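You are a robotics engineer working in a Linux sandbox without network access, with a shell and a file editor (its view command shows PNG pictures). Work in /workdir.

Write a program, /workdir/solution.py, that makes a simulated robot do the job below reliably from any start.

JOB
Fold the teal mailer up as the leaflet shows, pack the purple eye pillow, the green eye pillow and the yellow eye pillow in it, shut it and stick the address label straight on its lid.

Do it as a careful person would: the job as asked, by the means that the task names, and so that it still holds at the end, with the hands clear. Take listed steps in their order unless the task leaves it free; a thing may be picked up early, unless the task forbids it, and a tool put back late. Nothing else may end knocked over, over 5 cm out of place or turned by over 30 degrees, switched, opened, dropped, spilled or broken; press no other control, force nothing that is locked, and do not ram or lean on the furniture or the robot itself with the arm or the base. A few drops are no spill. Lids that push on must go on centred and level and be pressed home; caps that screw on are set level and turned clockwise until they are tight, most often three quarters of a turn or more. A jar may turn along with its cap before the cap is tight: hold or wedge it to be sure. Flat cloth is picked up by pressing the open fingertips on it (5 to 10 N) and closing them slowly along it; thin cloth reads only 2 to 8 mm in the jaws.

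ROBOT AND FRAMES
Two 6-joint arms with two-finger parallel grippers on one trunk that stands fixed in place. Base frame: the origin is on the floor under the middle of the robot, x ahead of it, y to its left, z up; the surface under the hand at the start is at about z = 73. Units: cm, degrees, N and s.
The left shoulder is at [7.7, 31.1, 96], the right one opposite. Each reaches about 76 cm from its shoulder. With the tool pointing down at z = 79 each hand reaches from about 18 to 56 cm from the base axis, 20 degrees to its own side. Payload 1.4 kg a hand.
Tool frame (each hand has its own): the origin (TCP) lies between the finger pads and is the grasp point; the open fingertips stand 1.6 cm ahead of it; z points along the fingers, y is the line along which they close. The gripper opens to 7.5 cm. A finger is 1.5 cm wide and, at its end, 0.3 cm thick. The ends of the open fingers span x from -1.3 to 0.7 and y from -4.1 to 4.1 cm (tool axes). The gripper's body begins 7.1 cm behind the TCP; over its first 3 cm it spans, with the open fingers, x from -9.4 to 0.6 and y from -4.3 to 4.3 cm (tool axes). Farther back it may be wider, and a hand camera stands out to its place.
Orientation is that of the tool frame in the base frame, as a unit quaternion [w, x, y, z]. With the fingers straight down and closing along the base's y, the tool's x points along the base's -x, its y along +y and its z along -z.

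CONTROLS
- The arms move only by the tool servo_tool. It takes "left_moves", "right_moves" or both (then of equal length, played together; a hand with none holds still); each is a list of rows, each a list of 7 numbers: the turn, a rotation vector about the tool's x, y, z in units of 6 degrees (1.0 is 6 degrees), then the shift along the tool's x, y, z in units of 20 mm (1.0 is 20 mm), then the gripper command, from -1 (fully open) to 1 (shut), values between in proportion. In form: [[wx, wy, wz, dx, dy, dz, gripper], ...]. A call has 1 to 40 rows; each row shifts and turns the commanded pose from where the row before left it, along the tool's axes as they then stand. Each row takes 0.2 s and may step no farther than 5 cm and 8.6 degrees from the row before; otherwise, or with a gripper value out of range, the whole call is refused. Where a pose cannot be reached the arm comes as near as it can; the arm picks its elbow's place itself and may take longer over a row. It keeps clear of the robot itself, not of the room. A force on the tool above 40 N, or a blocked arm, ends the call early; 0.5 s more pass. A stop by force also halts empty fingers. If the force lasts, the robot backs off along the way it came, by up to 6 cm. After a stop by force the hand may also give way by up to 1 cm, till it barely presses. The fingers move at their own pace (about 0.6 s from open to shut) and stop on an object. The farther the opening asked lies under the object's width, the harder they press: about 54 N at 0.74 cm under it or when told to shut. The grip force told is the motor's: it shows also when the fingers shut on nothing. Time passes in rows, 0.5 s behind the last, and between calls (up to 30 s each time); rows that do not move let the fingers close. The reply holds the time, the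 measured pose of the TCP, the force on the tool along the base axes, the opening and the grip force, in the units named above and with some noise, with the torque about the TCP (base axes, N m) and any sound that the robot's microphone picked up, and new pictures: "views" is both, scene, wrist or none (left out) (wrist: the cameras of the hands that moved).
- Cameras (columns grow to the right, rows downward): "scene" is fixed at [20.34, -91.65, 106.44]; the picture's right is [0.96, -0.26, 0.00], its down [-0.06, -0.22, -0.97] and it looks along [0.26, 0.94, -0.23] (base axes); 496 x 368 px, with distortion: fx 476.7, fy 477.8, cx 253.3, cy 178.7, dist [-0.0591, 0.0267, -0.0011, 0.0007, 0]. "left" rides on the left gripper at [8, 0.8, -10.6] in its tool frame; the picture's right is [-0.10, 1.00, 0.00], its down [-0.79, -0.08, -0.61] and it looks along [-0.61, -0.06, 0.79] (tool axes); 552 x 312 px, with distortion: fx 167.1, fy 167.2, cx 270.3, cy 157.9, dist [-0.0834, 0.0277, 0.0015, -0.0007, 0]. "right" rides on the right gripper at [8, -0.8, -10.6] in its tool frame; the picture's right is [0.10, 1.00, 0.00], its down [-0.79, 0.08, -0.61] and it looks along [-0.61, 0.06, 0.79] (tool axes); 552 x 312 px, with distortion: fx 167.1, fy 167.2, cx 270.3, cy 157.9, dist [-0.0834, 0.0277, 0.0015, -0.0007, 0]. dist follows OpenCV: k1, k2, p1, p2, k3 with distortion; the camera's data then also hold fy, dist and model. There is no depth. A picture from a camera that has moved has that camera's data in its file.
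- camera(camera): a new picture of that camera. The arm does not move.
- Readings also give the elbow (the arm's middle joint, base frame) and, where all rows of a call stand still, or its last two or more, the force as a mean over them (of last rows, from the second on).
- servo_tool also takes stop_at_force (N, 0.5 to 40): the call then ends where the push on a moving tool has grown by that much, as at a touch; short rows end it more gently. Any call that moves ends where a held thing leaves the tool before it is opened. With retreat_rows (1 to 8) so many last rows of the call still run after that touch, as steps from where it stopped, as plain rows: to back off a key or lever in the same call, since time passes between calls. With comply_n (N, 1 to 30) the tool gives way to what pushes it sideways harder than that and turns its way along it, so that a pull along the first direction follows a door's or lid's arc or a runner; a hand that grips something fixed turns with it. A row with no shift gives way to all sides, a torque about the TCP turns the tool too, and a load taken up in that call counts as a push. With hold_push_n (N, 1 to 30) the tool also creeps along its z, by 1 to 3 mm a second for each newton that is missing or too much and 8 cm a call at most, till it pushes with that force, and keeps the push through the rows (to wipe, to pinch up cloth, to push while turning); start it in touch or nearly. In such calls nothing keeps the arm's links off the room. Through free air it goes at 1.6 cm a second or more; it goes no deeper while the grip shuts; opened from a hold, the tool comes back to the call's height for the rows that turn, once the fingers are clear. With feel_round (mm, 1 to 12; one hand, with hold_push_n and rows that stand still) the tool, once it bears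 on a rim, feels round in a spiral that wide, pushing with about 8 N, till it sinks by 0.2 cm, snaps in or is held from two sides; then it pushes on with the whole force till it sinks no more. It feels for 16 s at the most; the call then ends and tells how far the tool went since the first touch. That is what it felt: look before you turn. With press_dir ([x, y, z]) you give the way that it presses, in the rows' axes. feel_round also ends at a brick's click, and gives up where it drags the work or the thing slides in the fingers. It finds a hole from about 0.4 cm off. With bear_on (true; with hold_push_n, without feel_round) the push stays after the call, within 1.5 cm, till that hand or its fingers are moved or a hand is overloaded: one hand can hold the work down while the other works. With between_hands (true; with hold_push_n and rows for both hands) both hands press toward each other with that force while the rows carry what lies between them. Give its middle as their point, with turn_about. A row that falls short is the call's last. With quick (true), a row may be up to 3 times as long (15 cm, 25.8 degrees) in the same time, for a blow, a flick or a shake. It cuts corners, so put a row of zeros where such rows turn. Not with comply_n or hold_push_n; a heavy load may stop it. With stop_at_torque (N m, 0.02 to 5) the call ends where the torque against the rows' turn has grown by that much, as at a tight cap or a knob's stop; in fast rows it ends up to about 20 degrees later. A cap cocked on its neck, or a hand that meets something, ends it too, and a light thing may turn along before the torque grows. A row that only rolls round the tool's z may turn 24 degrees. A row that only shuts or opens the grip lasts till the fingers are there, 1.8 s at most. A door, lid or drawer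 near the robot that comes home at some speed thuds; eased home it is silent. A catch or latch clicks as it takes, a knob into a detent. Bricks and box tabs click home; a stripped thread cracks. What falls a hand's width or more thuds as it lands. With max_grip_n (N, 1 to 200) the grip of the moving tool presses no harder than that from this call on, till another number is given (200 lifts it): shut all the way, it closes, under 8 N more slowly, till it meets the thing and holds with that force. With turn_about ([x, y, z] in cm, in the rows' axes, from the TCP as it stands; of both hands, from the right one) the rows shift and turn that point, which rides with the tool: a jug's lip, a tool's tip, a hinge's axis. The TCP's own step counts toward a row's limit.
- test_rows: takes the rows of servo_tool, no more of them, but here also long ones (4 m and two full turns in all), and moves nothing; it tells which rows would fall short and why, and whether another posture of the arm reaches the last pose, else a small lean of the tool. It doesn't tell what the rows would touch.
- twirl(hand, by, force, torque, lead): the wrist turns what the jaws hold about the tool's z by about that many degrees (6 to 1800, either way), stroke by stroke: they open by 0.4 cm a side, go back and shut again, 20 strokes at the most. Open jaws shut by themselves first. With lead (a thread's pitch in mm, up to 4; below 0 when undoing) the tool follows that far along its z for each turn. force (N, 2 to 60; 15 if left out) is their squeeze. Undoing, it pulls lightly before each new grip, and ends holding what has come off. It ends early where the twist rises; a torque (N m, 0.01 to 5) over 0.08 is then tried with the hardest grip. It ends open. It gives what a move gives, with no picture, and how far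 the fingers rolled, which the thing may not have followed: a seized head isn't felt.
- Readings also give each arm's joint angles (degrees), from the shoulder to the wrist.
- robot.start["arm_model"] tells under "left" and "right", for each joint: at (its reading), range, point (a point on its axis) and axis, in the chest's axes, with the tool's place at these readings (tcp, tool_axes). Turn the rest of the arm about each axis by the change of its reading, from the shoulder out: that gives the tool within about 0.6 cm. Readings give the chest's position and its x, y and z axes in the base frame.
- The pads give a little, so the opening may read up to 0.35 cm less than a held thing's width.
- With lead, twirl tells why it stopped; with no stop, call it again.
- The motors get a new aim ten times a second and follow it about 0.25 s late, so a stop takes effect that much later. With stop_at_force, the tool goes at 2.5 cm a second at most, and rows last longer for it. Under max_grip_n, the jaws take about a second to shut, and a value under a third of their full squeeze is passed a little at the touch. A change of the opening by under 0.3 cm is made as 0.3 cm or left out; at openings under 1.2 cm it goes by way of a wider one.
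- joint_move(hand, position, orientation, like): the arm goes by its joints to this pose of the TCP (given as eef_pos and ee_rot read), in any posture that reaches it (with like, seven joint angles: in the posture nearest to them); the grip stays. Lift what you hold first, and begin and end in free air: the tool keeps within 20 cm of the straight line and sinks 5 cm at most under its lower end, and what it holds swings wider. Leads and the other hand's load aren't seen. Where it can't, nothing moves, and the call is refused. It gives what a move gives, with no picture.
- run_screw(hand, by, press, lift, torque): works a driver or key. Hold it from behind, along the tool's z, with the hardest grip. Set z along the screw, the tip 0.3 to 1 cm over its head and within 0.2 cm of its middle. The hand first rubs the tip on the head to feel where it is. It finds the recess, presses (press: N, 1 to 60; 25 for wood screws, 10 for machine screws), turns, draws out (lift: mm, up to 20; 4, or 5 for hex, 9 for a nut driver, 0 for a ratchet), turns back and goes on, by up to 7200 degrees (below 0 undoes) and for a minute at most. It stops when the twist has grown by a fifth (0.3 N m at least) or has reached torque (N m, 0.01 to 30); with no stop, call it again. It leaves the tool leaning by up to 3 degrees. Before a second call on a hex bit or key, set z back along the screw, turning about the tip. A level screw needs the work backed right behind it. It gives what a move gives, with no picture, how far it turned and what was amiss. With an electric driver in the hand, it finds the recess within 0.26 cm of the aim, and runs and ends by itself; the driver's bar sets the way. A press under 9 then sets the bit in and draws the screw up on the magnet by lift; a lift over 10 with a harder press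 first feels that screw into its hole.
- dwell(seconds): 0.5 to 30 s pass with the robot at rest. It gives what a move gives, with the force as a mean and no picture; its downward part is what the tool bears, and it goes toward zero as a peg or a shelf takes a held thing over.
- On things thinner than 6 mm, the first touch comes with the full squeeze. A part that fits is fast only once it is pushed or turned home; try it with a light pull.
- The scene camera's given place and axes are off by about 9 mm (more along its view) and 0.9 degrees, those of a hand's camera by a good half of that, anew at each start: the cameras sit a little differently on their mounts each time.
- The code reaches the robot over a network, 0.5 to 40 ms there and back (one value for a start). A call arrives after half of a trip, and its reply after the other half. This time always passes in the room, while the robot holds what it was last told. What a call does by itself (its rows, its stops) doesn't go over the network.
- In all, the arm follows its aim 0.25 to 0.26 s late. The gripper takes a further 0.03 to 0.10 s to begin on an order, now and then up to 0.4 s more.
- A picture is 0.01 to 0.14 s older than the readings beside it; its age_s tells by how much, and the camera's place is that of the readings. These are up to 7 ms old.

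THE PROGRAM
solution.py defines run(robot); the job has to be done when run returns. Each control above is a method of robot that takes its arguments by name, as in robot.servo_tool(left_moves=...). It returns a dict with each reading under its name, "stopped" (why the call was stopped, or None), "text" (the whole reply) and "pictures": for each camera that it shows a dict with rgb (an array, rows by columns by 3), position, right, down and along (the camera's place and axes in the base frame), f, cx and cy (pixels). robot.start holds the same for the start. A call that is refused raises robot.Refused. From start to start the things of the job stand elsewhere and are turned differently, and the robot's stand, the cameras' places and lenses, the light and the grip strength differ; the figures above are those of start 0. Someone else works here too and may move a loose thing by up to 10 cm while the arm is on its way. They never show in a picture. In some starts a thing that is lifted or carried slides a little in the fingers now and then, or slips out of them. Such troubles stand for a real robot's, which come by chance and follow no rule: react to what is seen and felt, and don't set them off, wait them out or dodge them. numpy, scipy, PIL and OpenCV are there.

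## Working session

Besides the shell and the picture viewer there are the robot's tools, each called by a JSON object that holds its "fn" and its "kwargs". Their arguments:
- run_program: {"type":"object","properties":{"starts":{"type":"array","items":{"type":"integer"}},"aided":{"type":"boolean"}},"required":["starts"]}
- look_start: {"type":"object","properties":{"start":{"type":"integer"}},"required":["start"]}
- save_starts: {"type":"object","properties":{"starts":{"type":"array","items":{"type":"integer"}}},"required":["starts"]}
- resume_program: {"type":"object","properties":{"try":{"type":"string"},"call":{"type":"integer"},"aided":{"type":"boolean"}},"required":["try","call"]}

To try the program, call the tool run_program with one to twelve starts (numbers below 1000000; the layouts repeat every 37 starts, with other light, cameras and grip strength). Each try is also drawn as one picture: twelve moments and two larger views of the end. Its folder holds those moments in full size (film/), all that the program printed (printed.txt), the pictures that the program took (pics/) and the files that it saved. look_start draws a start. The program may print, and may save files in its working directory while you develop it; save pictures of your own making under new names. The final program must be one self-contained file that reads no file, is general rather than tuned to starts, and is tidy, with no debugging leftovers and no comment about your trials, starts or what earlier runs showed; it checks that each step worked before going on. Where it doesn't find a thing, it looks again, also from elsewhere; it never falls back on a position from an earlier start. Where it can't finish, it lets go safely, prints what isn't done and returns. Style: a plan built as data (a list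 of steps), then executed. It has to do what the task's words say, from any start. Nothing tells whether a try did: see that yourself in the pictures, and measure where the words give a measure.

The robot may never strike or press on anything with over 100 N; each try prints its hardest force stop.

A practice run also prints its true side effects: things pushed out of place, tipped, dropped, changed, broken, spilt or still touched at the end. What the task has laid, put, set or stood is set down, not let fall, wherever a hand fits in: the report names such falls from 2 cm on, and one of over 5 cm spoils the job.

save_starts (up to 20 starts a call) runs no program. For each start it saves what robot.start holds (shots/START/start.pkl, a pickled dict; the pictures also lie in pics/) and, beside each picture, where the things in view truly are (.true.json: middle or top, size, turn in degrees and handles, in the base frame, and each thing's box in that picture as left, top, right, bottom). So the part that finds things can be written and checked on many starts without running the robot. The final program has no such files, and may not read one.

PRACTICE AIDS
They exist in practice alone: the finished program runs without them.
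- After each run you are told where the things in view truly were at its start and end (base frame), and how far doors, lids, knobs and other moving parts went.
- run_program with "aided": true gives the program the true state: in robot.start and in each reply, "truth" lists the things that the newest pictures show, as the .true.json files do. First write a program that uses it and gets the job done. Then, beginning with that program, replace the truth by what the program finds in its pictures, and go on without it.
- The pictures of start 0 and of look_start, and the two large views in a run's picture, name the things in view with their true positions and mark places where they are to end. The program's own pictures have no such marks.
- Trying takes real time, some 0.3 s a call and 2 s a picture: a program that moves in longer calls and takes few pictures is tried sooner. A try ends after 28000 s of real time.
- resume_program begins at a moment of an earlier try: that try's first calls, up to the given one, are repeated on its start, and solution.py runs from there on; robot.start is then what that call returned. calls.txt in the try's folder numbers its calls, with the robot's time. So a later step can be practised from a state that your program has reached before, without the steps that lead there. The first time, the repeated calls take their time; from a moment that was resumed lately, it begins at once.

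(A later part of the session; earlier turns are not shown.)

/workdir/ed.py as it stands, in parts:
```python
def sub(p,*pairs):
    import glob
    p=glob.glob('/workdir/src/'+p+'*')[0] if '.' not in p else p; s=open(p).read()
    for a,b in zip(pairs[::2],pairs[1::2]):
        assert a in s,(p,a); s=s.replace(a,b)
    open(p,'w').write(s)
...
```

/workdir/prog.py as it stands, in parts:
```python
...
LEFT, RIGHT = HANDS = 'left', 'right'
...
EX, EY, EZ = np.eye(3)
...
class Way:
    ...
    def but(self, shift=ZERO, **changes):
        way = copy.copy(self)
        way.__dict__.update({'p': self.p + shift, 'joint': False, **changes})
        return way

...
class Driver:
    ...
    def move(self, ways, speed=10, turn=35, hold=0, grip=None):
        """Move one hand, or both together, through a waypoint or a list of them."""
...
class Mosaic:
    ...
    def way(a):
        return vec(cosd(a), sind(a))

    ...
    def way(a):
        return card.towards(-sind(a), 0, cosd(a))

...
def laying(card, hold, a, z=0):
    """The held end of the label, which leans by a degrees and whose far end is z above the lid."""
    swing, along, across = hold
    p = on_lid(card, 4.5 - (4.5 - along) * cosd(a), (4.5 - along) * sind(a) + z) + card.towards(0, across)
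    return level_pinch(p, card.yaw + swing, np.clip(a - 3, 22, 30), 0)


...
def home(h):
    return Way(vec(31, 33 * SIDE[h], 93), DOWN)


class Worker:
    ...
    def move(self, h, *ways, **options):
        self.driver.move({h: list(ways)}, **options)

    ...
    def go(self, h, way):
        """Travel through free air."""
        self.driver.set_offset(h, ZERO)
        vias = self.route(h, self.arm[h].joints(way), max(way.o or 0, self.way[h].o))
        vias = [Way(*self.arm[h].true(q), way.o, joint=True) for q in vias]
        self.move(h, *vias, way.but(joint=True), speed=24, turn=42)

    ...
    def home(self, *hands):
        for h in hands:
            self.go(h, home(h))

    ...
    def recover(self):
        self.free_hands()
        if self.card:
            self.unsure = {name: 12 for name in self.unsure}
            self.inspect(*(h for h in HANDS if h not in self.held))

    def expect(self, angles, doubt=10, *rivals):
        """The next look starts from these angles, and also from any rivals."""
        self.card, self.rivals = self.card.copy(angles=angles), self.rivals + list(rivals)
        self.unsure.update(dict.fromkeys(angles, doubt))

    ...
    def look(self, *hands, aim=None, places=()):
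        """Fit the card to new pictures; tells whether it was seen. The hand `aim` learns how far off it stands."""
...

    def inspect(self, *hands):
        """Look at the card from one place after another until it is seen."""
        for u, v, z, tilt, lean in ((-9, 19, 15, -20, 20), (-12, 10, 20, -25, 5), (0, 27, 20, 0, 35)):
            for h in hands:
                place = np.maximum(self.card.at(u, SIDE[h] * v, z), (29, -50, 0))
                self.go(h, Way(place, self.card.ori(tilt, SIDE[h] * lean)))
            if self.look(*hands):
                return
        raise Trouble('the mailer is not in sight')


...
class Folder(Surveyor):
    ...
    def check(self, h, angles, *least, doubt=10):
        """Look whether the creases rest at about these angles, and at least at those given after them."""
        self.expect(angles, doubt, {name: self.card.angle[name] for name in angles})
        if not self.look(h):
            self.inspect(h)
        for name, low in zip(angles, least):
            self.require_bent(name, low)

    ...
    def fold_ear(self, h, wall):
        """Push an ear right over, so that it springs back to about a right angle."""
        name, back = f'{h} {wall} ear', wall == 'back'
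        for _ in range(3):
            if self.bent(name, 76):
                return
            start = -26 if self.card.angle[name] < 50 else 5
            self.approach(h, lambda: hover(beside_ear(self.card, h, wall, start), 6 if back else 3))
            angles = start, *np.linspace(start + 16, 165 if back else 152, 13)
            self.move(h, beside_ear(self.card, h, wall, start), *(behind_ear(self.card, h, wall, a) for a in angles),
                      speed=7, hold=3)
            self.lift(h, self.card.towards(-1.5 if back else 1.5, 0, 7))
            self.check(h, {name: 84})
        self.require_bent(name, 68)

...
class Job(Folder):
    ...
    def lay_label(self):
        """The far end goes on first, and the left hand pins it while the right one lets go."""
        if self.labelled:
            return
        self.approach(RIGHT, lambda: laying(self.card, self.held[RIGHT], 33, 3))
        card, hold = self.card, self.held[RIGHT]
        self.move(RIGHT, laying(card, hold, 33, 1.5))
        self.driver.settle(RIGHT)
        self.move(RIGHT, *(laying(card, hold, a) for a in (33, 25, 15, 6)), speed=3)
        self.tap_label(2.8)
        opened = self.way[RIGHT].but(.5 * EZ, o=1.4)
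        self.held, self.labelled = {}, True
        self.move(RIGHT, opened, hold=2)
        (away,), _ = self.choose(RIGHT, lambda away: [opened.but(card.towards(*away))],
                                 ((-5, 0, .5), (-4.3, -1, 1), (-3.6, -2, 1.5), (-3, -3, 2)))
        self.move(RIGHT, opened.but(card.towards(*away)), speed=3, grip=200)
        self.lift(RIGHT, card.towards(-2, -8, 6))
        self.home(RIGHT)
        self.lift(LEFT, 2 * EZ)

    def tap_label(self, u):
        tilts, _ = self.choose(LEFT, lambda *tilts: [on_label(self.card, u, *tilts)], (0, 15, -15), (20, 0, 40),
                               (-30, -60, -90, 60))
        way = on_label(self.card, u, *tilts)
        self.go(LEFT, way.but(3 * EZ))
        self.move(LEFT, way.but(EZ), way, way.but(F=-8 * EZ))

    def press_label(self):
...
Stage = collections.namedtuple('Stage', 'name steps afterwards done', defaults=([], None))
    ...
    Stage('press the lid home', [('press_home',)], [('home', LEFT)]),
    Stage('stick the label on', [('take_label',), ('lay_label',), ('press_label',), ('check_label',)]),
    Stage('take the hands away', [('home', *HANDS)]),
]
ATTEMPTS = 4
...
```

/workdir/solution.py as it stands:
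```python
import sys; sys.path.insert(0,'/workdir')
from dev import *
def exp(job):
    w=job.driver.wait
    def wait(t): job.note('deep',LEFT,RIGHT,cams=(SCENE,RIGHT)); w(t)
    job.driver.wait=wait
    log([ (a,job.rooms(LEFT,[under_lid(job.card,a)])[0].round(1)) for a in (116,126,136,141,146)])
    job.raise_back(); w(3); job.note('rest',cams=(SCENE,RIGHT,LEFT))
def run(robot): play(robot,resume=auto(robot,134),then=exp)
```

```bash
cd /workdir; cat src/8a_survey.py; cat ed.py; cat build.py
```

```text
# ---------------------------------------------------------------- finding the things and making room

# Joint angles, alike for both arms, from which the hand cameras see the table in many different ways.
SURVEY = [(0, 21, 112, 69, 40, -85), (26, 42, 83, 15, 42, -79), (11, 19, 141, -41, 70, -100),
          (63, 19, 138, -35, 144, -43), (26, 4, 123, 54, 113, -95), (61, 49, 84, 74, 141, -70),
          (9, 19, 143, -24, 36, 101), (62, 6, 102, 55, 111, 58), (33, 63, 36, 80, 51, 33), (-4, 46, 68, 82, 71, 38)]
UPRIGHT = {'front': 90, 'back': 90}
ROLLED = {h: {f'{h} {name}': 90 for name in ('outer', 'top', 'inner', 'front ear', 'back ear')} for h in HANDS}
TRAY = {**UPRIGHT, **ROLLED[LEFT], **ROLLED[RIGHT]}
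# For each part of the work: its waypoints, the creases that are bent by then, and the x that suit it, best first.
PARTS = {'flat': (flat_work, {}, (37, 35.5, 34, 32.5, 31)),
         'front': (front_work, {'back': 70}, (41, 42.5, 39.5)),
         RIGHT: (lambda card: side_work(card, RIGHT), UPRIGHT, (41, 39.5, 42.5)),
         LEFT: (lambda card: side_work(card, LEFT), {**UPRIGHT, **ROLLED[RIGHT]}, (41, 39.5, 42.5)),
         'pack': (pack_work, TRAY, (39.5, 41, 38)),
         'lid': (lid_work, TRAY, (48, 46.5, 45)),
         'shut': (shut_work, TRAY, (43.5, 45, 42))}


def balls_round(points, radius):
    return np.c_[points, np.full(len(points), radius)]


def room_to(block, balls):
    return (block.distance(balls[:, :3]) - balls[:, 3]).min()


class Surveyor(Worker):
    """Finds the things and decides where each part of the work is done."""

    def survey(self):
        """Picture the flat card from many sides and calibrate the arms and cameras on it."""
        self.card, self.blocks = None, {'things': Block((45, 0, TABLE + 3), 0, (60, 140, 10), 0)}
        self.home(*HANDS)
        shots = [self.eyes.shoot(camera) for camera in (SCENE, *HANDS)]
        for h in HANDS:
            for q in SURVEY:
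                self.go(h, Way(*self.arm[h].true(vec(*q), np.zeros(len(ERROR_SPREAD)))))
                shots.append(self.eyes.shoot(h))
            self.home(h)
        shots += [self.eyes.shoot(camera) for camera in (*HANDS, SCENE)]
        self.eyes.reset()
        card = find_flat([self.eyes.view(shot) for shot in shots[-3:]])
        self.require(card, 'the mailer is not in sight')
        card, agree = self.eyes.calibrate(shots[::-1], card)
        counts = [sum(a for shot, a in zip(shots[::-1], agree) if shot.camera == h) for h in HANDS]
        self.require(min(sum(agree[:3]), sum(agree[-3:])) >= 2 and min(counts) >= 8, 'the pictures do not agree')
        self.find_things([self.eyes.view(shot) for shot in shots], card)

    def scan(self, h):
        """Views of the table on the side of a hand."""
        views = []
        for x, y, tilt, lean in ((30, 22, 0, 0), (34, 40, -15, 0), (46, 38, -35, -5), (46, 16, -35, 5)):
            self.go(h, Way(vec(x, SIDE[h] * y, 95), Card(0, 0, 0).ori(tilt, SIDE[h] * lean)))
            views += self.views(h)
        return views

    def seek(self, name, views=()):
        """Find a pillow or the label anywhere on its side of the table, from other places if need be."""
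        for _ in range(3):
            if views and name == 'label':
                found = find_label(views, vec(50, -36, TABLE + FEEDER[2]), 30, on_feeder=True)
            else:
                found = views and find_pillow(views, name, vec(44, 22, TABLE + PILLOW[2] / 2), 38)
            if found:
                return found
            views = self.scan(RIGHT if name == 'label' else LEFT)
        raise Trouble(f'the {name} {"" if name == "label" else "pillow "}is not in sight')

    def find_things(self, views, card):
        pillows = {colour: self.seek(colour, views) for colour in COLOURS}
        foam = find_foam(views) or find_foam(self.scan(LEFT))
        foam = foam or Block((40, max(pillow.centre[1] for pillow in pillows.values()) + 12, TABLE + 2), 0, FOAM)
        others = surroundings(self.seek('label', views), foam)
        self.card, self.blocks = card, {**pillows, **others, 'leaflet': find_leaflet(views[:1], card)}

    def crowding(self, part, places):
        """How much room the card and the hands lack for a part of the work, with the card at each place."""
        work, angles, _ = PARTS[part]
        blocks = {name: block for name, block in self.blocks.items() if name not in COLOURS}
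        if part not in ('pack', 'lid', 'shut'):
            blocks['parked'] = Block((43.5, blocks['foam'].centre[1] - 7, TABLE - 4), 0, (22.4, 19, 11.6), -.3)
        card, turns, shifts = Card(0, 0, 0).copy(angles=angles), rot(EZ, places[:, 2]), places[:, None] * (1, 1, 0)
        points = card.cloud()[::5] @ flip(turns) + shifts
        lack = sum((np.maximum(1.5 + min(4 * block.room, 0) - block.distance(points), 0) ** 2).sum(1)
                   for block in blocks.values())
        corners = card.corners().reshape(-1, 3) @ flip(turns) + shifts
        lack += 30 * np.maximum(1.2 - blocks['leaflet'].distance(corners).min(1), 0) ** 2
        for h, ways in work(card).items():
            p = np.array([way.point() for way in ways]) @ flip(turns) + shifts
            R = turns[:, None] @ np.array([way.R for way in ways])
            Q = self.arm[h].solve(p.reshape(-1, 3), R.reshape(-1, 3, 3))
            room = clearance(self.arm[h].balls(Q, 2), blocks=blocks)
            room['table'] = np.minimum(Arm.margin(Q) - 4, (Q[:, 2] - 40) / 2) / 4
            lack = lack + (np.maximum(.5 - np.array(list(room.values())), 0) ** 2).sum(0).reshape(len(p), -1).sum(1)
        return lack

    def choose_sites(self):
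        """The folding keeps to the right of the room that the pillows need."""
        last = None
        for part, (_, _, xs) in PARTS.items():
            places = vec(*itertools.product(xs, range(-14, 15, 2), (0, -8, 8, -16)))
            x, y, yaw = places.T
            liked = min(self.blocks['foam'].centre[1] - 50, 1) if part not in ('pack', 'lid', 'shut') else 1
            cost = .03 * (x - xs[0]) ** 2 + .006 * (y - liked) ** 2 + .004 * yaw ** 2
            cost += .3 * (places != last).any(1) + (0 if last is None else .004 * (yaw - last[2]) ** 2)
            last = self.sites[part] = places[(self.crowding(part, places) + cost).argmin()]

    def needed_room(self):
        """Balls that fill what the card and the left hand will take up low over the table."""
        cards, balls = [self.card.copy((self.card.place() + self.sites['flat']) / 2)], []
        for part in ('flat', 'front', RIGHT, LEFT):
            work, angles, _ = PARTS[part]
            cards.append(Card(*self.sites[part]).copy(angles=angles))
            for way in work(cards[-1])[LEFT]:
                balls.append(np.column_stack(self.arm[LEFT].balls(self.arm[LEFT].joints(way), way.o)[:2]))
        balls = np.vstack(balls + [balls_round(card.cloud(), .8) for card in cards])
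        return balls[balls[:, 2] - balls[:, 3] < TABLE + 4]

    def parking(self, colour, balls):
        """Free places for a pillow in three rows beside the foam, best first, each with the room left to the balls."""
        others = [block for name, block in self.blocks.items() if name != colour]
        points, spots = self.card.cloud(), []
        for x, y in itertools.product((35, 43.5, 52), self.blocks['foam'].centre[1] - np.arange(9.8, 24, 1.)):
            spot = Block((x, y, TABLE + PILLOW[2] / 2), 90, PILLOW, 0)
            rim = spot.centre + vec(*itertools.product((-6, -3, 0, 3, 6), (-4.2, 0, 4.2), (0,))) @ spot.R.T
            if min(block.distance(rim).min() for block in others) > .9 and spot.distance(points).min() > 1.5:
                spots.append((min(room_to(spot, balls), 1.5), spot))
        return sorted(spots, key=lambda found: .02 * abs(found[1].centre[0] - 43) - found[0])

    def clear_pillows(self):
        """Lay aside the pillows that would be in the way, and first those that take up the places for them."""
        balls, loose = self.needed_room(), list(COLOURS)
        for _ in range(5):
            rooms = {colour: room_to(self.blocks[colour], balls) for colour in loose}
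            spots = {colour: found for colour in loose if (found := self.parking(colour, balls))}
            if not spots or min(rooms.values()) > .3:
                return
            colour = max(spots, key=lambda colour: spots[colour][0][0] + 1.2 * (rooms[colour] <= .3))
            best = spots[colour][0][0]
            if best < rooms[colour] <= .3 or self.transfer(colour, [s for r, s in spots[colour] if r > best - 1], 55):
                loose.remove(colour)
            else:
                self.drag(colour)

    def pillow_grips(self, colour, spots, steepest):
        """How to grip a pillow and how to set it down at one of the spots; None if there is no room for that."""
        pillow, card = self.blocks.pop(colour), self.card.raised()

        def take(*grip):
            return [pillow_grip(pillow, *grip).but(z * EZ) for z in (0, 4)]

        def put(spot, *grip):
            return [pillow_grip(spot, *grip).but(z * EZ, o=6.3) for z in (0, 4)]

        found = None
        for tilt in (t for t in (0, -10, 10, -20, 20, -32, 32, -44, 44, -55, 55) if abs(t) <= steepest):
            grip, room = self.choose(LEFT, take, (0, 180), [tilt], [0], (0, 8, -8), (0, 14, -14), card=card,
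                                     fingers=True)
            if room > 0:
                goal, room = self.choose(LEFT, put, spots, (180, 0), [tilt], [0], (0, -8, 8, -12, 12), card=card)
                if room > 0:
                    found = grip, put(*goal)[0].but(o=0), goal[0]
                    break
        self.blocks[colour] = pillow
        return found

    def see_pillow(self, colour):
        """Look closely at a pillow; tells whether it still lies where it was thought to."""
        before = self.blocks[colour]
        now = find_pillow(self.views(LEFT), colour, before.centre, 15) or self.seek(colour)
        now.yaw = before.yaw + wrap(now.yaw - before.yaw, 180)
        self.blocks[colour] = Block(now.centre, now.yaw, PILLOW, 0)
        return norm(now.centre - before.centre) < 1.5 and abs(now.yaw - before.yaw) < 8

    def transfer(self, colour, spots, steepest):
        """Take a pillow to one of the spots; False if it cannot be gripped for that."""
        for _ in range(4):
            found = self.pillow_grips(colour, spots, steepest)
            if not found:
                return False
            grip, goal, spot = found
            self.go(LEFT, pillow_grip(self.blocks[colour], *grip).but(7 * EZ))
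            if self.see_pillow(colour) and self.carry_pillow(colour, pillow_grip(self.blocks[colour], *grip), goal):
                self.blocks[colour] = spot
                return True
        raise Trouble(f'the {colour} pillow keeps getting away')

    def carry_pillow(self, colour, way, goal):
        """Tells whether the pillow stayed in the fingers until it was set down."""
        def holds():
            return abs(self.gap(LEFT, 5.1) - 5.2) < .8

        self.move(LEFT, way.but(3 * EZ), way.but(1.6 * EZ))
        self.driver.settle(LEFT, .25)
        self.move(LEFT, way, way.but(o=0), hold=6, grip=12)
        self.move(LEFT, way.but(4.5 * EZ, o=0), speed=12)
        pillow, walled = self.blocks.pop(colour), self.card.raised() is not None
        try:
            if holds():
                self.arm[LEFT].load = pillow_balls(pillow, way)
                self.go(LEFT, goal.but(vec(0, 0, TABLE + 9.5 - goal.p[2] if walled else 4.5)))
            arrived = holds()
            if arrived:
                self.move(LEFT, goal.but(2 * EZ))
                self.driver.settle(LEFT, .25)
                self.move(LEFT, goal, speed=4, hold=1)
                arrived = holds()
        finally:
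            self.arm[LEFT].load, self.blocks[colour] = np.zeros((0, 5)), pillow
        self.move(LEFT, self.way[LEFT].but(o=6.3), hold=2)
        self.move(LEFT, self.way[LEFT].but(self.way[LEFT].R[:, 2] * (-8 if walled else -4)), grip=200)
        if not arrived:
            self.blocks[colour] = self.seek(colour)
        return arrived

    def drag(self, colour):
        """Draw a pillow that cannot be gripped where it lies into the open part of the left arm's reach."""
        def make(along, tilt, roll):
            pillow = self.blocks[colour]
            heading = np.degrees(np.arctan2(*(pillow.centre - self.arm[LEFT].base)[1::-1]))
            R = rot(EZ, heading) @ rot(EY, tilt) @ rot(EZ, roll) @ DOWN
            return [Way(pillow.centre + pillow.R @ vec(along, 0, PILLOW[2] / 2 + z), R, 0, tip()) for z in (4, .6)]

        def cost(shift):
            path = pillow.centre + np.linspace(shift / 3, shift, 3)[:, None] + outline
            room = min(*(block.distance(path).min() for block in others), card.query(path)[0].min() - 2 if card else 9)
            return norm(pillow.centre + shift - goal) + 4 * max(2 - room, 0)

        pillow, card = self.blocks[colour], self.card.raised()
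        others = [block for block in self.blocks.values() if block is not pillow]
        outline = vec(*itertools.product((-5.9, -2, 2, 5.9), (-2.7, 2.7), (0,))) @ pillow.R.T
        goal = vec(42, self.blocks['foam'].centre[1] - 15, TABLE)
        shift = min((rot(EZ, a) @ EX * far for a in range(0, 360, 20) for far in (5, 9)), key=cost)
        nearer = np.sign(shift @ pillow.R[:, 0])
        grip, _ = self.choose(LEFT, make, (3 * nearer, 0, -3 * nearer), (0, -20, -35, -50, 20), (0, 30, -30, 60, -60),
                              card=card, fingers=True)
        self.go(LEFT, make(*grip)[0])
        if self.see_pillow(colour):
            way = make(*grip)[1].but(-.6 * EZ)
            self.move(LEFT, way.but(2 * EZ), way, way.but(F=-3 * EZ), way.but(shift, F=-3 * EZ), speed=5)
            self.lift(LEFT, 6 * EZ)
            self.blocks[colour].centre += shift
            self.see_pillow(colour)


def sub(p,*pairs):
    import glob
    p=glob.glob('/workdir/src/'+p+'*')[0] if '.' not in p else p; s=open(p).read()
    for a,b in zip(pairs[::2],pairs[1::2]):
        assert a in s,(p,a); s=s.replace(a,b)
    open(p,'w').write(s)
def between(p,a,b,new):
    import glob
    p=glob.glob('/workdir/src/'+p+'*')[0] if '.' not in p else p; s=open(p).read(); i=s.index(a); j=s.index(b,i+1) if b else len(s); open(p,'w').write(s[:i]+new+s[j:])
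import glob,sys
def text(): return ''.join(open(f).read() for f in sorted(glob.glob('/workdir/src/[0-9]*.py'))).rstrip()+'\n'
t=text(); open('/workdir/prog.py','w').write(t.replace("        if best[0] > 2.5:\n","        LAST[1] = best[0]\n        if best[0] > 2.5:\n")+'LAST=[None,0]\n')
if 'final' in sys.argv: open('/workdir/solution.py','w').write(t)
```

```bash
cd /workdir; cat src/2_arms.py
```

```text
# ---------------------------------------------------------------- the arms

STIFFNESS = vec(80, 80, 80, 10, 10, 10)
PLAY = vec(.22, .32, .3, .28, .3, .25)
RANGE = vec((-148, 173), (-88, 118), (22, 175), (-88, 88), (2, 178), (-118, 118))
UPPER, FORE, LINK, WRIST = 26.4, vec(-6, 0, 24.5), 7.39, vec(4.4, 0, 16.63)
FINGER, PALM, MOTOR, CAMERA, JOINT, FOREARM, UPPER_ARM = range(7)
# Spread of the errors of joint zeros, tool shift and turn, shoulder shift and turn, and joint scales.
ERROR_SPREAD = np.repeat([3, .1, .3, .7, .6, .8], [6, 3, 3, 3, 3, 6])


def hand_balls(opening, side):
    """Balls (x, y, z, radius, part) that fill the hand, in the tool frame."""
    balls = []
    for z, back, thick in ((1.3, -.9, .35), (0, -1.6, .6), (-1.5, -2.6, 1), (-3, -4, 1.4), (-4.5, -5.6, 1.9),
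                           (-6, -7.6, 2.4)):
        r = max(thick / 2, .3)
        balls += [(x, k * (opening + thick) / 2, z, r, FINGER)
                  for k in (-1, 1) for x in np.linspace(back + r, .6 - r, max(2, int((.6 - back) / 1.2)))]
    balls += [(x, y, -8.6, 1.6, PALM) for x in (-7.9, -5.5, -3.3, -.9) for y in (-3.3, -1.1, 1.1, 3.3)]
    balls += [(-4.4, 0, z, 3, MOTOR) for z in (-12, -14.5, -17, -19)]
    balls += [(x, 0, -11, 1, CAMERA) for x in (0, 2, 4, 6)] + [(8.5, .8 * side, -11.2, 1.8, CAMERA)]
    return np.array(balls)


class Arm:
    """Kinematics of one arm, both as its motors read it and as it truly stands."""

    def __init__(self, chest, hand):
        self.side = SIDE[hand]
        self.base = vec(*chest) + vec(6, 30 * self.side, 0)
        self.errors, self.offset, self.load = np.zeros(len(ERROR_SPREAD)), ZERO, np.zeros((0, 5))

    def chain(self, q):
        """Tool place and orientation as read, and a point on and the direction of each joint's axis."""
        q, k = np.moveaxis(q, -1, 0), self.side
        R1 = rot(EZ, -k * q[0])
        R2, R3, R4 = (R1 @ rot(EY, a) for a in np.cumsum(q[1:4], 0))
        R = R4 @ rot(EX, k * (90 - q[4])) @ rot(EZ, -k * q[5])
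        P2 = self.base + 2 * R1[..., 0]
        P3 = P2 + UPPER * R2[..., 2]
        P4 = P3 + R3 @ FORE
        P5 = P4 + LINK * R4[..., 2]
        points = np.stack([P2 * 0 + self.base, P2, P3, P4, P5, P5], -2)
        axes = np.stack([-k * R1[..., 2], R1[..., 1], R1[..., 1], R1[..., 1], -k * R4[..., 0], -k * R[..., 2]], -2)
        return P5 + R @ WRIST, R, points, axes

    def inverse(self, p, R):
        """The joint angles at which the tool is read at this pose."""
        C, k, fore = p - R @ WRIST - self.base, self.side, norm(FORE)
        yaw = np.degrees(np.arctan2(C[..., 1], C[..., 0]))
        M = rot(EZ, -yaw) @ R
        pitch = np.degrees(np.arctan2(M[..., 0, 2], M[..., 2, 2]) + np.pi / 4) % 360 - 45
        r, z = norm(C[..., :2]) - 2 - LINK * sind(pitch), C[..., 2] - LINK * cosd(pitch)
        bend = np.arccos(np.clip((r * r + z * z - UPPER ** 2 - fore ** 2) / (2 * UPPER * fore), -1, 1))
        q2 = np.degrees(np.arctan2(r, z) - np.arctan2(fore * np.sin(bend), UPPER + fore * np.cos(bend)))
        q3 = np.degrees(bend - np.arctan2(FORE[0], FORE[2]))
        q5 = 90 + k * np.degrees(np.arcsin(np.clip(M[..., 1, 2], -1, 1)))
        q6 = -k * np.degrees(np.arctan2(M[..., 1, 0], M[..., 1, 1]))
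        return np.stack([-k * yaw, q2, q3, pitch - q2 - q3, q5, q6], -1)

    def true(self, q, errors=None):
        """Where the tool truly is at these joint readings."""
        e, offset = (self.errors, self.offset) if errors is None else (errors, ZERO)
        p, R = self.chain(q + e[:6] + e[18:] * (q - vec(30, 40, 95, 40, 90, 0)) / 57)[:2]
        lean, foot = from_rotvec(np.radians(e[15:18])), self.base - 4.1 * EZ
        R = lean @ R
        return foot + offset + e[12:15] + (p - foot) @ lean.T + R @ e[6:9], R @ from_rotvec(np.radians(e[9:12]))

    def solve(self, p, R):
        """The joint readings at which the tool truly has this pose."""
        aim_p, aim_R = p, R
        for _ in range(5):
            q = self.inverse(aim_p, aim_R)
            got_p, got_R = self.true(q)
            aim_p, aim_R = aim_p + p - got_p, R @ flip(got_R) @ aim_R
        return q

    def nearest(self, p, R, at=ZERO):
        """As solve, but within the joints' ranges: the tool point `at` keeps its place and the orientation gives."""
        q, low, high = self.solve(p, R), RANGE[:, 0] + 2.5, RANGE[:, 1] - 2.5
        if ((q >= low) & (q <= high)).all():
            return q
        for _ in range(12):
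            q = np.clip(q, low, high)
            (got_p, got_R), (points, axes) = self.true(q), self.chain(q)[2:]
            place = got_p + got_R @ at
            miss = np.concatenate([p + R @ at - place, 2 * to_rotvec(R @ flip(got_R))], -1)
            J = np.concatenate([np.cross(axes, place[..., None, :] - points), 2 * axes], -1)
            free = np.ones(q.shape, bool)
            for _ in range(3):
                K = J * free[..., None]
                step = np.linalg.solve(K @ flip(K) + .02 * np.eye(6), K @ miss[..., None])[..., 0]
                free &= ~((q <= low) & (step < 0) | (q >= high) & (step > 0))
            q = q + np.clip(np.degrees(step) * free, -15, 15)
        return np.clip(q, low, high)

    def joints(self, way):
        return self.nearest(way.point(), way.R, way.at)

    def miss(self, q, way):
        """By how many cm and degrees the tool misses a waypoint."""
        p, R = self.true(q)
        return norm(way.p - p - R @ way.at), np.degrees(norm(to_rotvec(way.R @ R.T)))

    @staticmethod
    def margin(q):
        return np.minimum(q - RANGE[:, 0], RANGE[:, 1] - q).min(-1)

    def sag(self, q, way, share):
        """How far the soft joints must be commanded beyond q to exert that share of a waypoint's load."""
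        p, R, points, axes = self.chain(q)
        levers = np.cross(axes, (p + R @ way.at)[..., None, :] - points) / 100
        return np.degrees((levers @ way.F + axes @ way.T) * share / STIFFNESS)

    def balls(self, q, opening):
        """Centres, radii and parts of balls that fill the arm."""
        p, R = self.true(q)
        points, axes = (np.moveaxis(a, -2, 0)[..., None, :] for a in self.chain(q)[2:])
        hand, t = np.r_[hand_balls(opening, self.side), self.load], np.linspace(0, 1, 8)[:, None]
        along = unit(points[3] - points[2])
        knee = points[2] + along * 1.4 + np.cross(along, axes[2]) * 5.8
        centres = [p[..., None, :] + hand[:, :3] @ flip(R), points[4] + self.side * 5.45 * axes[4], points[3],
                   knee + (points[3] - knee) * t, points[1] + (points[2] - points[1]) * t]
        return (np.concatenate(centres, -2), np.r_[hand[:, 3], 3.4, 4, [3.3] * 8, [3.8] * 8],
                np.r_[hand[:, 4], JOINT, JOINT, [FOREARM] * 8, [UPPER_ARM] * 8])


def clearance(balls, other=None, card=None, blocks=None, fingers=False):
    """Room to spare at each posture, by obstacle. The fingers may touch the card unless `fingers` is set."""
    C, r, part = balls
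    room = {'table': np.where(part > FINGER, C[..., 2] - 1.2, 999) - TABLE,
            'shelf': np.hypot(np.maximum(C[..., 0] - 16.5, 0), np.maximum(C[..., 2] - 83.4, 0)) - 1.8,
            'shoulder': norm(np.maximum(np.abs(np.abs(C) - vec(8, 30, 90)) - vec(7, 5, 9), 0)) - 1.2}
    room['shelf'][..., part == MOTOR] -= 1
    room['shelf'][..., part >= FOREARM] = room['shoulder'][..., part >= JOINT] = 99
    if other is not None:
        room['arm'] = (norm(C[..., None, :] - other[0]) - other[1]).min(-1) - 2.2
    if card is not None:
        room['card'] = np.where(fingers | (part > FINGER), card.query(C)[0] - .5, 99)
    for name, block in (blocks or {}).items():
        room[name] = block.distance(C) - block.room
    return {name: (d - r).min(-1) for name, d in room.items()}


class Driver:
    """Leads the arms through waypoints, allowing for their calibration, softness and friction."""

    def __init__(self, robot):
        self.robot, self.last, self.clicks, self.adrift = robot, robot.start, 0, set()
        self.arm = {h: Arm(robot.start['chest position'], h) for h in HANDS}
        self.command, self.way, self.aim, self.lead, self.trim = {}, {}, {}, {}, {}
        for h in HANDS:
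            self.restart(h, self.opening(h))

    def reading(self, h):
        return vec(*self.last[h + '_eef_pos']), Rotation.from_quat(np.roll(self.last[h + '_ee_rot'], -1)).as_matrix()

    def q(self, h):
        return self.arm[h].inverse(*self.reading(h))

    def pose(self, h):
        return self.arm[h].true(self.q(h))

    def point(self, h, at):
        p, R = self.pose(h)
        return p + R @ at

    def opening(self, h):
        return self.last[h + '_opening']

    def force(self, h):
        return vec(*self.last[h + '_ft_force'])

    def balls(self, h):
        return self.arm[h].balls(self.q(h), self.opening(h))

    def restart(self, h, opening):
        """Go on from where the arm is."""
        self.command[h], self.aim[h], self.way[h] = self.reading(h), self.q(h), Way(*self.pose(h), opening)
        self.lead[h], self.trim[h] = np.zeros(6), np.zeros(6)

    def recalibrate(self, h, errors):
        self.arm[h].errors = errors
        self.way[h] = Way(*self.arm[h].true(self.aim[h]), self.way[h].o)

    def set_offset(self, h, offset):
        self.way[h], self.arm[h].offset = self.way[h].but(offset - self.arm[h].offset), offset

    def heard(self, reply):
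        self.last = reply
        self.clicks += reply['text'].count('click')
        return reply

    def wait(self, seconds):
        self.heard(self.robot.dwell(seconds=seconds))

    def leg(self, h, end, q_end, rows):
        """The poses to command, row by row, on the way to the next waypoint."""
        arm, start, t = self.arm[h], self.way[h], np.arange(1, rows + 1)[:, None] / rows
        if end.joint:
            Q, self.trim[h] = self.aim[h] + (q_end - self.aim[h]) * t, np.zeros(6)
        else:
            R = start.R @ from_rotvec(to_rotvec(start.R.T @ end.R) * t)
            Q = arm.nearest(start.point(end.at) * (1 - t) + end.p * t - R @ end.at, R, end.at)
        lead = []
        for step in np.diff(Q, axis=0, prepend=[self.aim[h]]):
            self.lead[h] = np.clip(self.lead[h] + 1.5 * step, -PLAY, PLAY)
            lead.append(self.lead[h])
        self.way[h], self.aim[h] = end, q_end
        places, turns = arm.chain(Q + lead + self.trim[h] + arm.sag(Q, start, 1 - t) + arm.sag(Q, end, t))[:2]
        return [(p, R, end.o) for p, R in zip(places, turns)]

    def goals(self, ways, speed, turn):
        ends = {h: [self.arm[h].joints(w) for w in ws] for h, ws in ways.items()}
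        for h, ws in ways.items():
            if any((self.arm[h].miss(q, w) > vec(1.5, 25)).any() for q, w in zip(ends[h], ws)):
                raise Trouble(f'the {h} hand cannot reach')
        goals = {h: [] for h in ways}
        for i in range(len(next(iter(ways.values())))):
            seconds = .2
            for h, ws in ways.items():
                a, b = self.way[h], ws[i]
                seconds = max(seconds, np.abs(ends[h][i] - self.aim[h]).max() / max(turn, 40), norm(b.F - a.F) / 12,
                              norm(b.p - a.point(b.at)) / speed, np.degrees(norm(to_rotvec(a.R.T @ b.R))) / turn)
            for h, ws in ways.items():
                end = ws[i].but(o=self.way[h].o if ws[i].o is None else ws[i].o, joint=ws[i].joint)
                goals[h] += self.leg(h, end, ends[h][i], int(np.ceil(seconds * 5 - 1e-3)))
        return goals

    def rows(self, goals):
        """The servo rows that lead through these commanded poses, and the goal that each row serves."""
        rows, now, serves = {h: [] for h in goals}, dict(self.command), []
        for i in range(len(next(iter(goals.values())))):
            steps = {h: (g[i][0] - now[h][0], to_rotvec(now[h][1].T @ g[i][1])) for h, g in goals.items()}
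            n = int(max(max(norm(d) / 4.8, np.degrees(norm(w)) / 8.4) for d, w in steps.values())) + 1
            serves += [i] * n
            for h, (d, w) in steps.items():
                grip = np.clip(1 - goals[h][i][2] / 3.75, -1, 1)
                rows[h] += [np.r_[np.degrees(w) / 6 / n, d @ now[h][1] @ from_rotvec(w * j / n) / n / 2, grip].tolist()
                            for j in range(n)]
                now[h] = goals[h][i][:2]
        return rows, serves

    def move(self, ways, speed=10, turn=35, hold=0, grip=None):
        """Move one hand, or both together, through a waypoint or a list of them."""
        ways = {h: w if isinstance(w, list) else [w] for h, w in ways.items()}
        goals = {h: g + g[-1:] * hold for h, g in self.goals(ways, speed, turn).items()}
        for _ in range(6):
            stop, done = self.play(goals, {'max_grip_n': grip} if grip else {})
            if not stop:
                self.command.update({h: g[-1][:2] for h, g in goals.items()})
                return self.synchronise(*self.adrift)
            if 'held thing' not in stop:
                break
            # Card that slides through the fingers on purpose ends the call too: play the remaining rows.
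            goals = {h: g[done:] for h, g in goals.items()}
            self.command.update({h: g[0][:2] for h, g in goals.items()})
            self.synchronise(*HANDS)
        self.wait(1)
        for h in HANDS:
            self.restart(h, self.way[h].o)
        self.synchronise(*HANDS)
        raise Trouble(stop)

    def play(self, goals, options):
        """Gives the reason, if the rows were cut short, and the goal at which that was."""
        rows, serves = self.rows(goals)
        for first in range(0, len(serves), 40):
            part = {h + '_moves': r[first:first + 40] for h, r in rows.items()}
            reply = self.heard(self.robot.servo_tool(**part, **options))
            stop = reply['stopped'] or ('a pose is out of reach' if 'out of reach' in reply['text'] else '')
            if stop:
                row = re.search(r'row (\d+)', stop)
                return stop, serves[min(first + int(row[1]) - 1 if row else first, len(serves) - 1)]
        return None, None

    def synchronise(self, *hands):
        """Rows are steps from the commanded pose, which is unknown after a stop: give that pose outright."""
        for h in hands:
            p, R = self.command[h]
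            try:
                self.heard(self.robot.joint_move(hand=h, position=p.tolist(), like=self.last[h + '_joint angles'],
                                                 orientation=np.roll(Rotation.from_matrix(R).as_quat(), 1).tolist()))
                self.adrift.discard(h)
            except self.robot.Refused:
                self.adrift.add(h)

    def settle(self, h, tolerance=.15):
        """Trim away what the hand has come to rest off its waypoint, unless something holds it off."""
        way = self.way[h]
        for _ in range(3):
            miss, twist = self.arm[h].miss(self.q(h), Way(*self.arm[h].true(self.aim[h])))
            if miss < tolerance and twist < 6 * tolerance or norm(self.force(h)) > 22:
                break
            self.trim[h] = self.trim[h] + self.aim[h] - self.q(h)
            self.move({h: way.but()})
```

```bash
cd /workdir; cat > e1.py <<'EOF'
from ed import *
sub('8b', """        self.expect(angles, doubt, {name: self.card.angle[name] for name in angles})
        if not self.look(h):
            self.inspect(h)
""", """        self.expect(angles, doubt, {name: self.card.angle[name] for name in angles})
        self.see_card(h)
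""",
"""            self.check(h, {name: 84})
""", """            self.expect({name: 84})
            self.see_card(h)
""")
sub('7b', """    def inspect(self, *hands):""", """    def see_card(self, h):
        if not self.look(h):
            self.inspect(h)

    def inspect(self, *hands):""",
"""        if self.card:
            self.unsure = {name: 12 for name in self.unsure}
            self.inspect(*(h for h in HANDS if h not in self.held))
""", """        if self.held:
            self.home(LEFT)
        elif self.card:
            self.unsure = {name: 12 for name in self.unsure}
            self.inspect(*HANDS)
""")
sub('8c', '''        """The far end goes on first, and the left hand pins it while the right one lets go."""
''', '''        """The far end goes on first."""
''',
"""        self.move(RIGHT, *(laying(card, hold, a) for a in (33, 25, 15, 6)), speed=3)
        self.tap_label(2.8)
        opened = self.way[RIGHT].but(.5 * EZ, o=1.4)
        self.held, self.labelled = {}, True
""", """        self.labelled = True
        self.move(RIGHT, *(laying(card, hold, a) for a in (33, 25, 15, 6)), speed=3)

    def release_label(self):
        \"\"\"The left hand pins the label while the right one lets go.\"\"\"
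        if RIGHT not in self.held:
            return
        with contextlib.suppress(Trouble):
            self.tap_label(2.8)
        card, opened = self.card, self.way[RIGHT].but(.5 * EZ, o=1.4)
        del self.held[RIGHT]
""",
"""        self.move(LEFT, way.but(EZ), way, way.but(F=-8 * EZ))
""", """        self.move(LEFT, way.but(EZ), way, way.but(F=-8 * EZ), speed=5)
""")
sub('9_', """    Stage('stick the label on', [('take_label',), ('lay_label',), ('press_label',), ('check_label',)]),
""", """    Stage('stick the label on',
          [('take_label',), ('lay_label',), ('release_label',), ('press_label',), ('check_label',)]),
""")
EOF
PYTHONPATH=. python3 e1.py; python3 build.py final; awk 'length>120' solution.py; wc solution.py; cat P.py; cat dryall.sh; grep -n "print\|open(" solution.py
```

```text
  2464  15267 121865 solution.py
import sys; sys.path.insert(0,'/workdir')
from dev import *
def run(robot): play(robot)
export OMP_NUM_THREADS=1; cd /workdir
(python3 dry2.py $(seq 0 2 36) > /tmp/d0.txt &  python3 dry2.py $(seq 1 2 35) > /tmp/d1.txt; wait); cat /tmp/d0.txt /tmp/d1.txt | sed "s/take_label r label -[0-9.]*//; s/[0-9]*s [0-9]*c [0-9]*p [0-9]*cpu//; s/(\[[^)]*))//g" | grep -v '| *$' | cut -c1-420
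2462:            print(f'Could not {stage.name}: {trouble}. Not done: ' + ', '.join(rest.name for rest in PLAN[i:]) + '.')
2464:    print('The mailer is folded, packed, shut and labelled.')
```

```bash
cd /workdir; grep -n "force\|stopped" runs/134_start32/log.txt | tail -20; grep -n "14\.[0-9]" runs/134_start32/log.txt | tail -30 | cut -c1-200
```

```text
162:    STOP stopped in row 2 (left hand): the force on the tool passed its limit a of 3
163:  TROUBLE stopped in row 2 (left hand): the force on the tool passed its limit at 40 N (the readings are from after the stop); the commanded pose is now the measured one []
155:[479] t=751 14.0 take_label
159:[490] t=772 14.1 lay_label
```

{"fn": "run_program", "kwargs": {"starts": [200,201,202,203,204,205,206,207,208,209,210,211], "aided": false}}

```text
start 200: the program ran to its end; ended at 893 s after 578 calls; force stops 0; side effects: none; picture: runs/137_start200/film.png
truly, at the start (base frame, cm): teal mailer middle [39.5, -2.0, 73.1], turned -78.0 degrees; eye pillow middle [36.8, 35.0, 73.9], turned 109.0 degrees; teal mailer inside top [39.9, -1.9, 73.3], turned -78.0 degrees; eye pillow middle [50.7, 31.4, 73.9], turned 0.0 degrees; eye pillow middle [64.6, 28.5, 73.9], turned 164.0 degrees; address label middle [58.3, -25.2, 80.5], turned -87.0 degrees; teal mailer left inner wall middle [35.0, 18.8, 73.1], turned to 0.0 degrees (shut 90.0, open 0.0); teal mailer left wall top middle [35.7, 15.3, 73.1], turned to 0.0 degrees (shut 90.0, open 0.0); guide rod middle [38.4, -58.0, 75.0], turned -90.0 degrees; tear bar middle [33.5, -58.0, 75.4], turned -90.0 degrees; teal mailer left outer wall middle [36.5, 11.8, 73.1], turned to 0.0 degrees (shut 90.0, open 0.0); bar holder middle [35.7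, -58.0, 74.0], turned -90.0 degrees; teal mailer left back ear middle [46.2, 13.3, 73.1], turned to 0.0 degrees (shut 90.0, open 0.0); cheek plate middle [51.7, -54.6, 76.4], turned -90.0 degrees; teal mailer left front ear middle [27.1, 9.1, 73.1], turned to -0.0 degrees (shut 90.0, open 0.0); cheek plate middle [51.7, -58.2, 76.4], turned -90.0 degrees
truly, at the end (base frame, cm): address label middle [46.2, 0.0, 79.6], turned -79.0 degrees; teal mailer left wall top middle [43.7, 12.0, 79.7], turned to 88.5 degrees (shut 90.0, open 0.0); foam insert middle [41.7, 53.5, 75.3], turned -89.0 degrees; teal mailer left outer wall middle [43.6, 12.3, 76.4], turned to 89.6 degrees (shut 90.0, open 0.0); teal mailer left inner wall middle [43.7, 11.6, 76.5], turned to 90.9 degrees (shut 90.0, open 0.0); tear bar middle [33.5, -58.0, 75.4], turned -90.0 degrees; guide rod middle [38.4, -58.0, 75.0], turned -90.0 degrees; bar holder middle [35.7, -58.0, 74.0], turned -90.0 degrees; teal mailer right wall top middle [47.6, -8.7, 79.7], turned to 87.4 degrees (shut 90.0, open 0.0); teal mailer right outer wall middle [47.7, -9.0, 76.4], turned to 89.6 degrees (shut 90.0, open 0.0); cheek plate middle [51.7, -54.6, 76.4], turned -90.0 degrees; teal mailer right inner wall middle [47.5, -8.3, 76.5], turned to 91.9 degrees (shut 90.0, open 0.0); label feeder middle [62.1, -25.0, 76.7], turned -87.0 degrees; cheek plate middle [51.7, -58.2, 76.4], turned -90.0 degrees; teal mailer lid middle [45.7, 1.6, 79.4], turned to 90.9 degrees (shut 90.0, open 0.0); teal mailer front wall middle [39.1, 0.4, 76.4], turned to 89.2 degrees (shut 90.0, open 0.0)
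truly, parts that move: teal mailer left inner wall turns from 90 (shut) to 0 (open) degrees: 0 at the start, -0.3 to 110.2 on the way, 90.9 at the end; teal mailer left wall top turns from 90 (shut) to 0 (open) degrees: 0 at the start, -0.2 to 99.3 on the way, 88.5 at the end; teal mailer left outer wall turns from 90 (shut) to 0 (open) degrees: 0 at the start, -3.4 to 90.4 on the way, 89.6 at the end; teal mailer left back ear turns from 90 (shut) to 0 (open) degrees: 0 at the start, -31.6 to 164 on the way, 89.6 at the end; teal mailer left front ear turns from 90 (shut) to 0 (open) degrees: -0 at the start, -0 to 164.9 on the way, 89.6 at the end; teal mailer right front ear turns from 90 (shut) to 0 (open) degrees: -0 at the start, -0.2 to 167.7 on the way, 89.6 at the end; teal mailer right inner wall turns from 90 (shut) to 0 (open) degrees: 0 at the start, 0 to 111.2 on the way, 91.9 at the end; teal mailer right wall top turns from 90 (shut) to 0 (open) degrees: 0 at the start, 0 to 99.5 on the way, 87.4 at the end
The mailer is folded, packed, shut and labelled.

start 201: the program ran to its end; ended at 227 s after 154 calls; force stops 0; side effects: none; picture: runs/137_start201/film.png
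truly, at the start (base frame, cm): teal mailer middle [31.7, -3.7, 73.1], turned -119.0 degrees; eye pillow middle [25.3, 25.6, 73.9], turned -19.0 degrees; teal mailer inside top [32.0, -3.9, 73.3], turned -119.0 degrees; eye pillow middle [38.6, 28.1, 73.9], turned -151.0 degrees; eye pillow middle [54.5, 23.6, 73.9], turned -142.0 degrees; address label middle [50.6, -38.9, 80.5], turned -115.0 degrees; teal mailer back wall middle [40.4, -8.5, 73.1], turned to -0.0 degrees (shut 90.0, open 0.0); teal mailer left front ear middle [29.6, 12.8, 73.1], turned to -0.0 degrees (shut 90.0, open 0.0); teal mailer right outer wall middle [24.9, -16.1, 73.1], turned to 0.0 degrees (shut 90.0, open 0.0); teal mailer left inner wall middle [41.9, 14.9, 73.1], turned to 0.0 degrees (shut 90.0, open 0.0); teal mailer left wall top middle [40.2, 11.8, 73.1], turned to 0.0 degrees (shut 90.0, open 0.0); teal mailer right back ear middle [33.8, -20.3, 73.1], turned to 0.0 degrees (shut 90.0, open 0.0); teal mailer front wall middle [23.0, 1.0, 73.1], turned to 0.0 degrees (shut 90.0, open 0.0); teal mailer left outer wall middle [38.5, 8.6, 73.1], turned to 0.0 degrees (shut 90.0, open 0.0); teal mailer right wall top middle [23.2, -19.2, 73.1], turned to 0.0 degrees (shut 90.0, open 0.0); teal mailer right front ear middle [16.6, -10.9, 73.1], turned to -0.0 degrees (shut 90.0, open 0.0)
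truly, at the end (base frame, cm): teal mailer middle [31.7, -3.8, 73.2], turned -93.0 degrees; eye pillow middle [43.9, 31.2, 73.9], turned -180.0 degrees; teal mailer inside top [32.1, -3.8, 73.3], turned -93.0 degrees; eye pillow middle [35.0, 33.0, 73.9], turned -180.0 degrees; eye pillow middle [52.3, 31.1, 73.9], turned -180.0 degrees; address label middle [50.6, -38.9, 80.5], turned -115.0 degrees; foam insert middle [31.7, 43.5, 75.3], turned -89.0 degrees; teal mailer right inner wall middle [30.6, -25.0, 73.2], turned to -0.0 degrees (shut 90.0, open 0.0); teal mailer right wall top middle [30.8, -21.4, 73.2], turned to 0.8 degrees (shut 90.0, open 0.0); teal mailer right outer wall middle [30.9, -17.9, 73.2], turned to -0.0 degrees (shut 90.0, open 0.0); teal mailer left inner wall middle [32.7, 17.4, 73.2], turned to -0.0 degrees (shut 90.0, open 0.0); greeting card middle [49.3, 42.5, 76.6], turned -90.0 degrees; teal mailer right back ear middle [40.7, -17.8, 73.2], turned to 0.1 degrees (shut 90.0, open 0.0); card holder middle [49.2, 42.5, 73.9], turned -90.0 degrees; teal mailer right front ear middle [21.2, -16.8, 73.2], turned to 0.0 degrees (shut 90.0, open 0.0); teal mailer left wall top middle [32.6, 13.9, 73.2], turned to 0.4 degrees (shut 90.0, open 0.0)
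truly, parts that move: teal mailer back wall turns from 90 (shut) to 0 (open) degrees: -0 at the start, -0.1 to -0 on the way, -0.1 at the end; teal mailer left front ear turns from 90 (shut) to 0 (open) degrees: -0 at the start, -0 to -0 on the way, 0 at the end; teal mailer right outer wall turns from 90 (shut) to 0 (open) degrees: 0 at the start, 0 to 0 on the way, -0 at the end; teal mailer left inner wall turns from 90 (shut) to 0 (open) degrees: 0 at the start, 0 to 0 on the way, -0 at the end; teal mailer left wall top turns from 90 (shut) to 0 (open) degrees: 0 at the start, 0 to 0.4 on the way, 0.4 at the end; teal mailer right back ear turns from 90 (shut) to 0 (open) degrees: 0 at the start, 0 to 0.1 on the way, 0.1 at the end; teal mailer front wall turns from 90 (shut) to 0 (open) degrees: 0 at the start, 0 to 0.1 on the way, 0.1 at the end; teal mailer left outer wall turns from 90 (shut) to 0 (open) degrees: 0 at the start, 0 to 0 on the way, 0 at the end
Could not raise the back wall: a pose is out of reach. Not done: raise the back wall, crease the back wall, slide the mailer back, fold the front and the right side, fold the left side, pack the purple eye pillow, pack the green eye pillow, pack the yellow eye pillow, fold the flaps of the lid, tuck the lid in, press the lid home, stick the label on, take the hands away.

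start 202: the program ran to its end; ended at 907 s after 568 calls; force stops 1, the hardest at 40 N; side effects: none; picture: runs/137_start202/film.png
truly, at the start (base frame, cm): teal mailer middle [29.9, -15.7, 73.1], turned -89.0 degrees; eye pillow middle [23.2, 19.6, 73.9], turned 179.0 degrees; teal mailer inside top [30.3, -15.7, 73.3], turned -89.0 degrees; eye pillow middle [34.4, 22.9, 73.9], turned -10.0 degrees; eye pillow middle [46.2, 10.9, 73.9], turned -34.0 degrees; address label middle [42.8, -38.1, 80.5], turned -121.0 degrees; teal mailer left inner wall middle [29.7, 5.5, 73.1], turned to 0.0 degrees (shut 90.0, open 0.0); teal mailer left wall top middle [29.7, 2.0, 73.1], turned to 0.0 degrees (shut 90.0, open 0.0); teal mailer left outer wall middle [29.8, -1.6, 73.1], turned to 0.0 degrees (shut 90.0, open 0.0); teal mailer left back ear middle [39.5, -2.1, 73.1], turned to 0.0 degrees (shut 90.0, open 0.0); teal mailer back wall middle [39.8, -15.6, 73.1], turned to -0.0 degrees (shut 90.0, open 0.0); teal mailer right outer wall middle [30.1, -29.8, 73.1], turned to 0.0 degrees (shut 90.0, open 0.0); teal mailer left front ear middle [20.0, -2.3, 73.1], turned to -0.0 degrees (shut 90.0, open 0.0); teal mailer right back ear middle [39.8, -29.1, 73.1], turned to 0.0 degrees (shut 90.0, open 0.0); teal mailer right wall top middle [30.1, -33.4, 73.1], turned to 0.0 degrees (shut 90.0, open 0.0); teal mailer front wall middle [20.0, -15.8, 73.1], turned to 0.0 degrees (shut 90.0, open 0.0)
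truly, at the end (base frame, cm): address label middle [46.4, 2.9, 79.6], turned -80.0 degrees; foam insert middle [31.7, 43.5, 75.3], turned -89.0 degrees; label feeder middle [46.1, -40.1, 76.7], turned -121.0 degrees; greeting card middle [49.3, 42.5, 76.6], turned -90.0 degrees; teal mailer left wall top middle [43.8, 15.2, 79.7], turned to 85.0 degrees (shut 90.0, open 0.0); teal mailer left front ear middle [40.2, 14.5, 76.3], turned to 89.6 degrees (shut 90.0, open 0.0); card holder middle [49.2, 42.5, 73.9], turned -90.0 degrees; teal mailer left outer wall middle [43.8, 15.6, 76.4], turned to 89.6 degrees (shut 90.0, open 0.0); teal mailer left inner wall middle [43.9, 14.9, 76.5], turned to 94.3 degrees (shut 90.0, open 0.0); lavender tube middle [49.2, 49.5, 76.8], turned -90.0 degrees; gift tray middle [31.7, 62.0, 75.1], turned -90.0 degrees; roll-on bottle middle [49.2, 55.0, 76.2], turned -90.0 degrees; teal mailer right wall top middle [47.8, -5.4, 79.7], turned to 79.0 degrees (shut 90.0, open 0.0); teal mailer lid middle [45.8, 4.9, 79.4], turned to 90.9 degrees (shut 90.0, open 0.0); teal mailer front wall middle [39.2, 3.7, 76.4], turned to 89.2 degrees (shut 90.0, open 0.0); pillow mist bottle middle [49.2, 60.5, 77.2], turned -90.0 degrees
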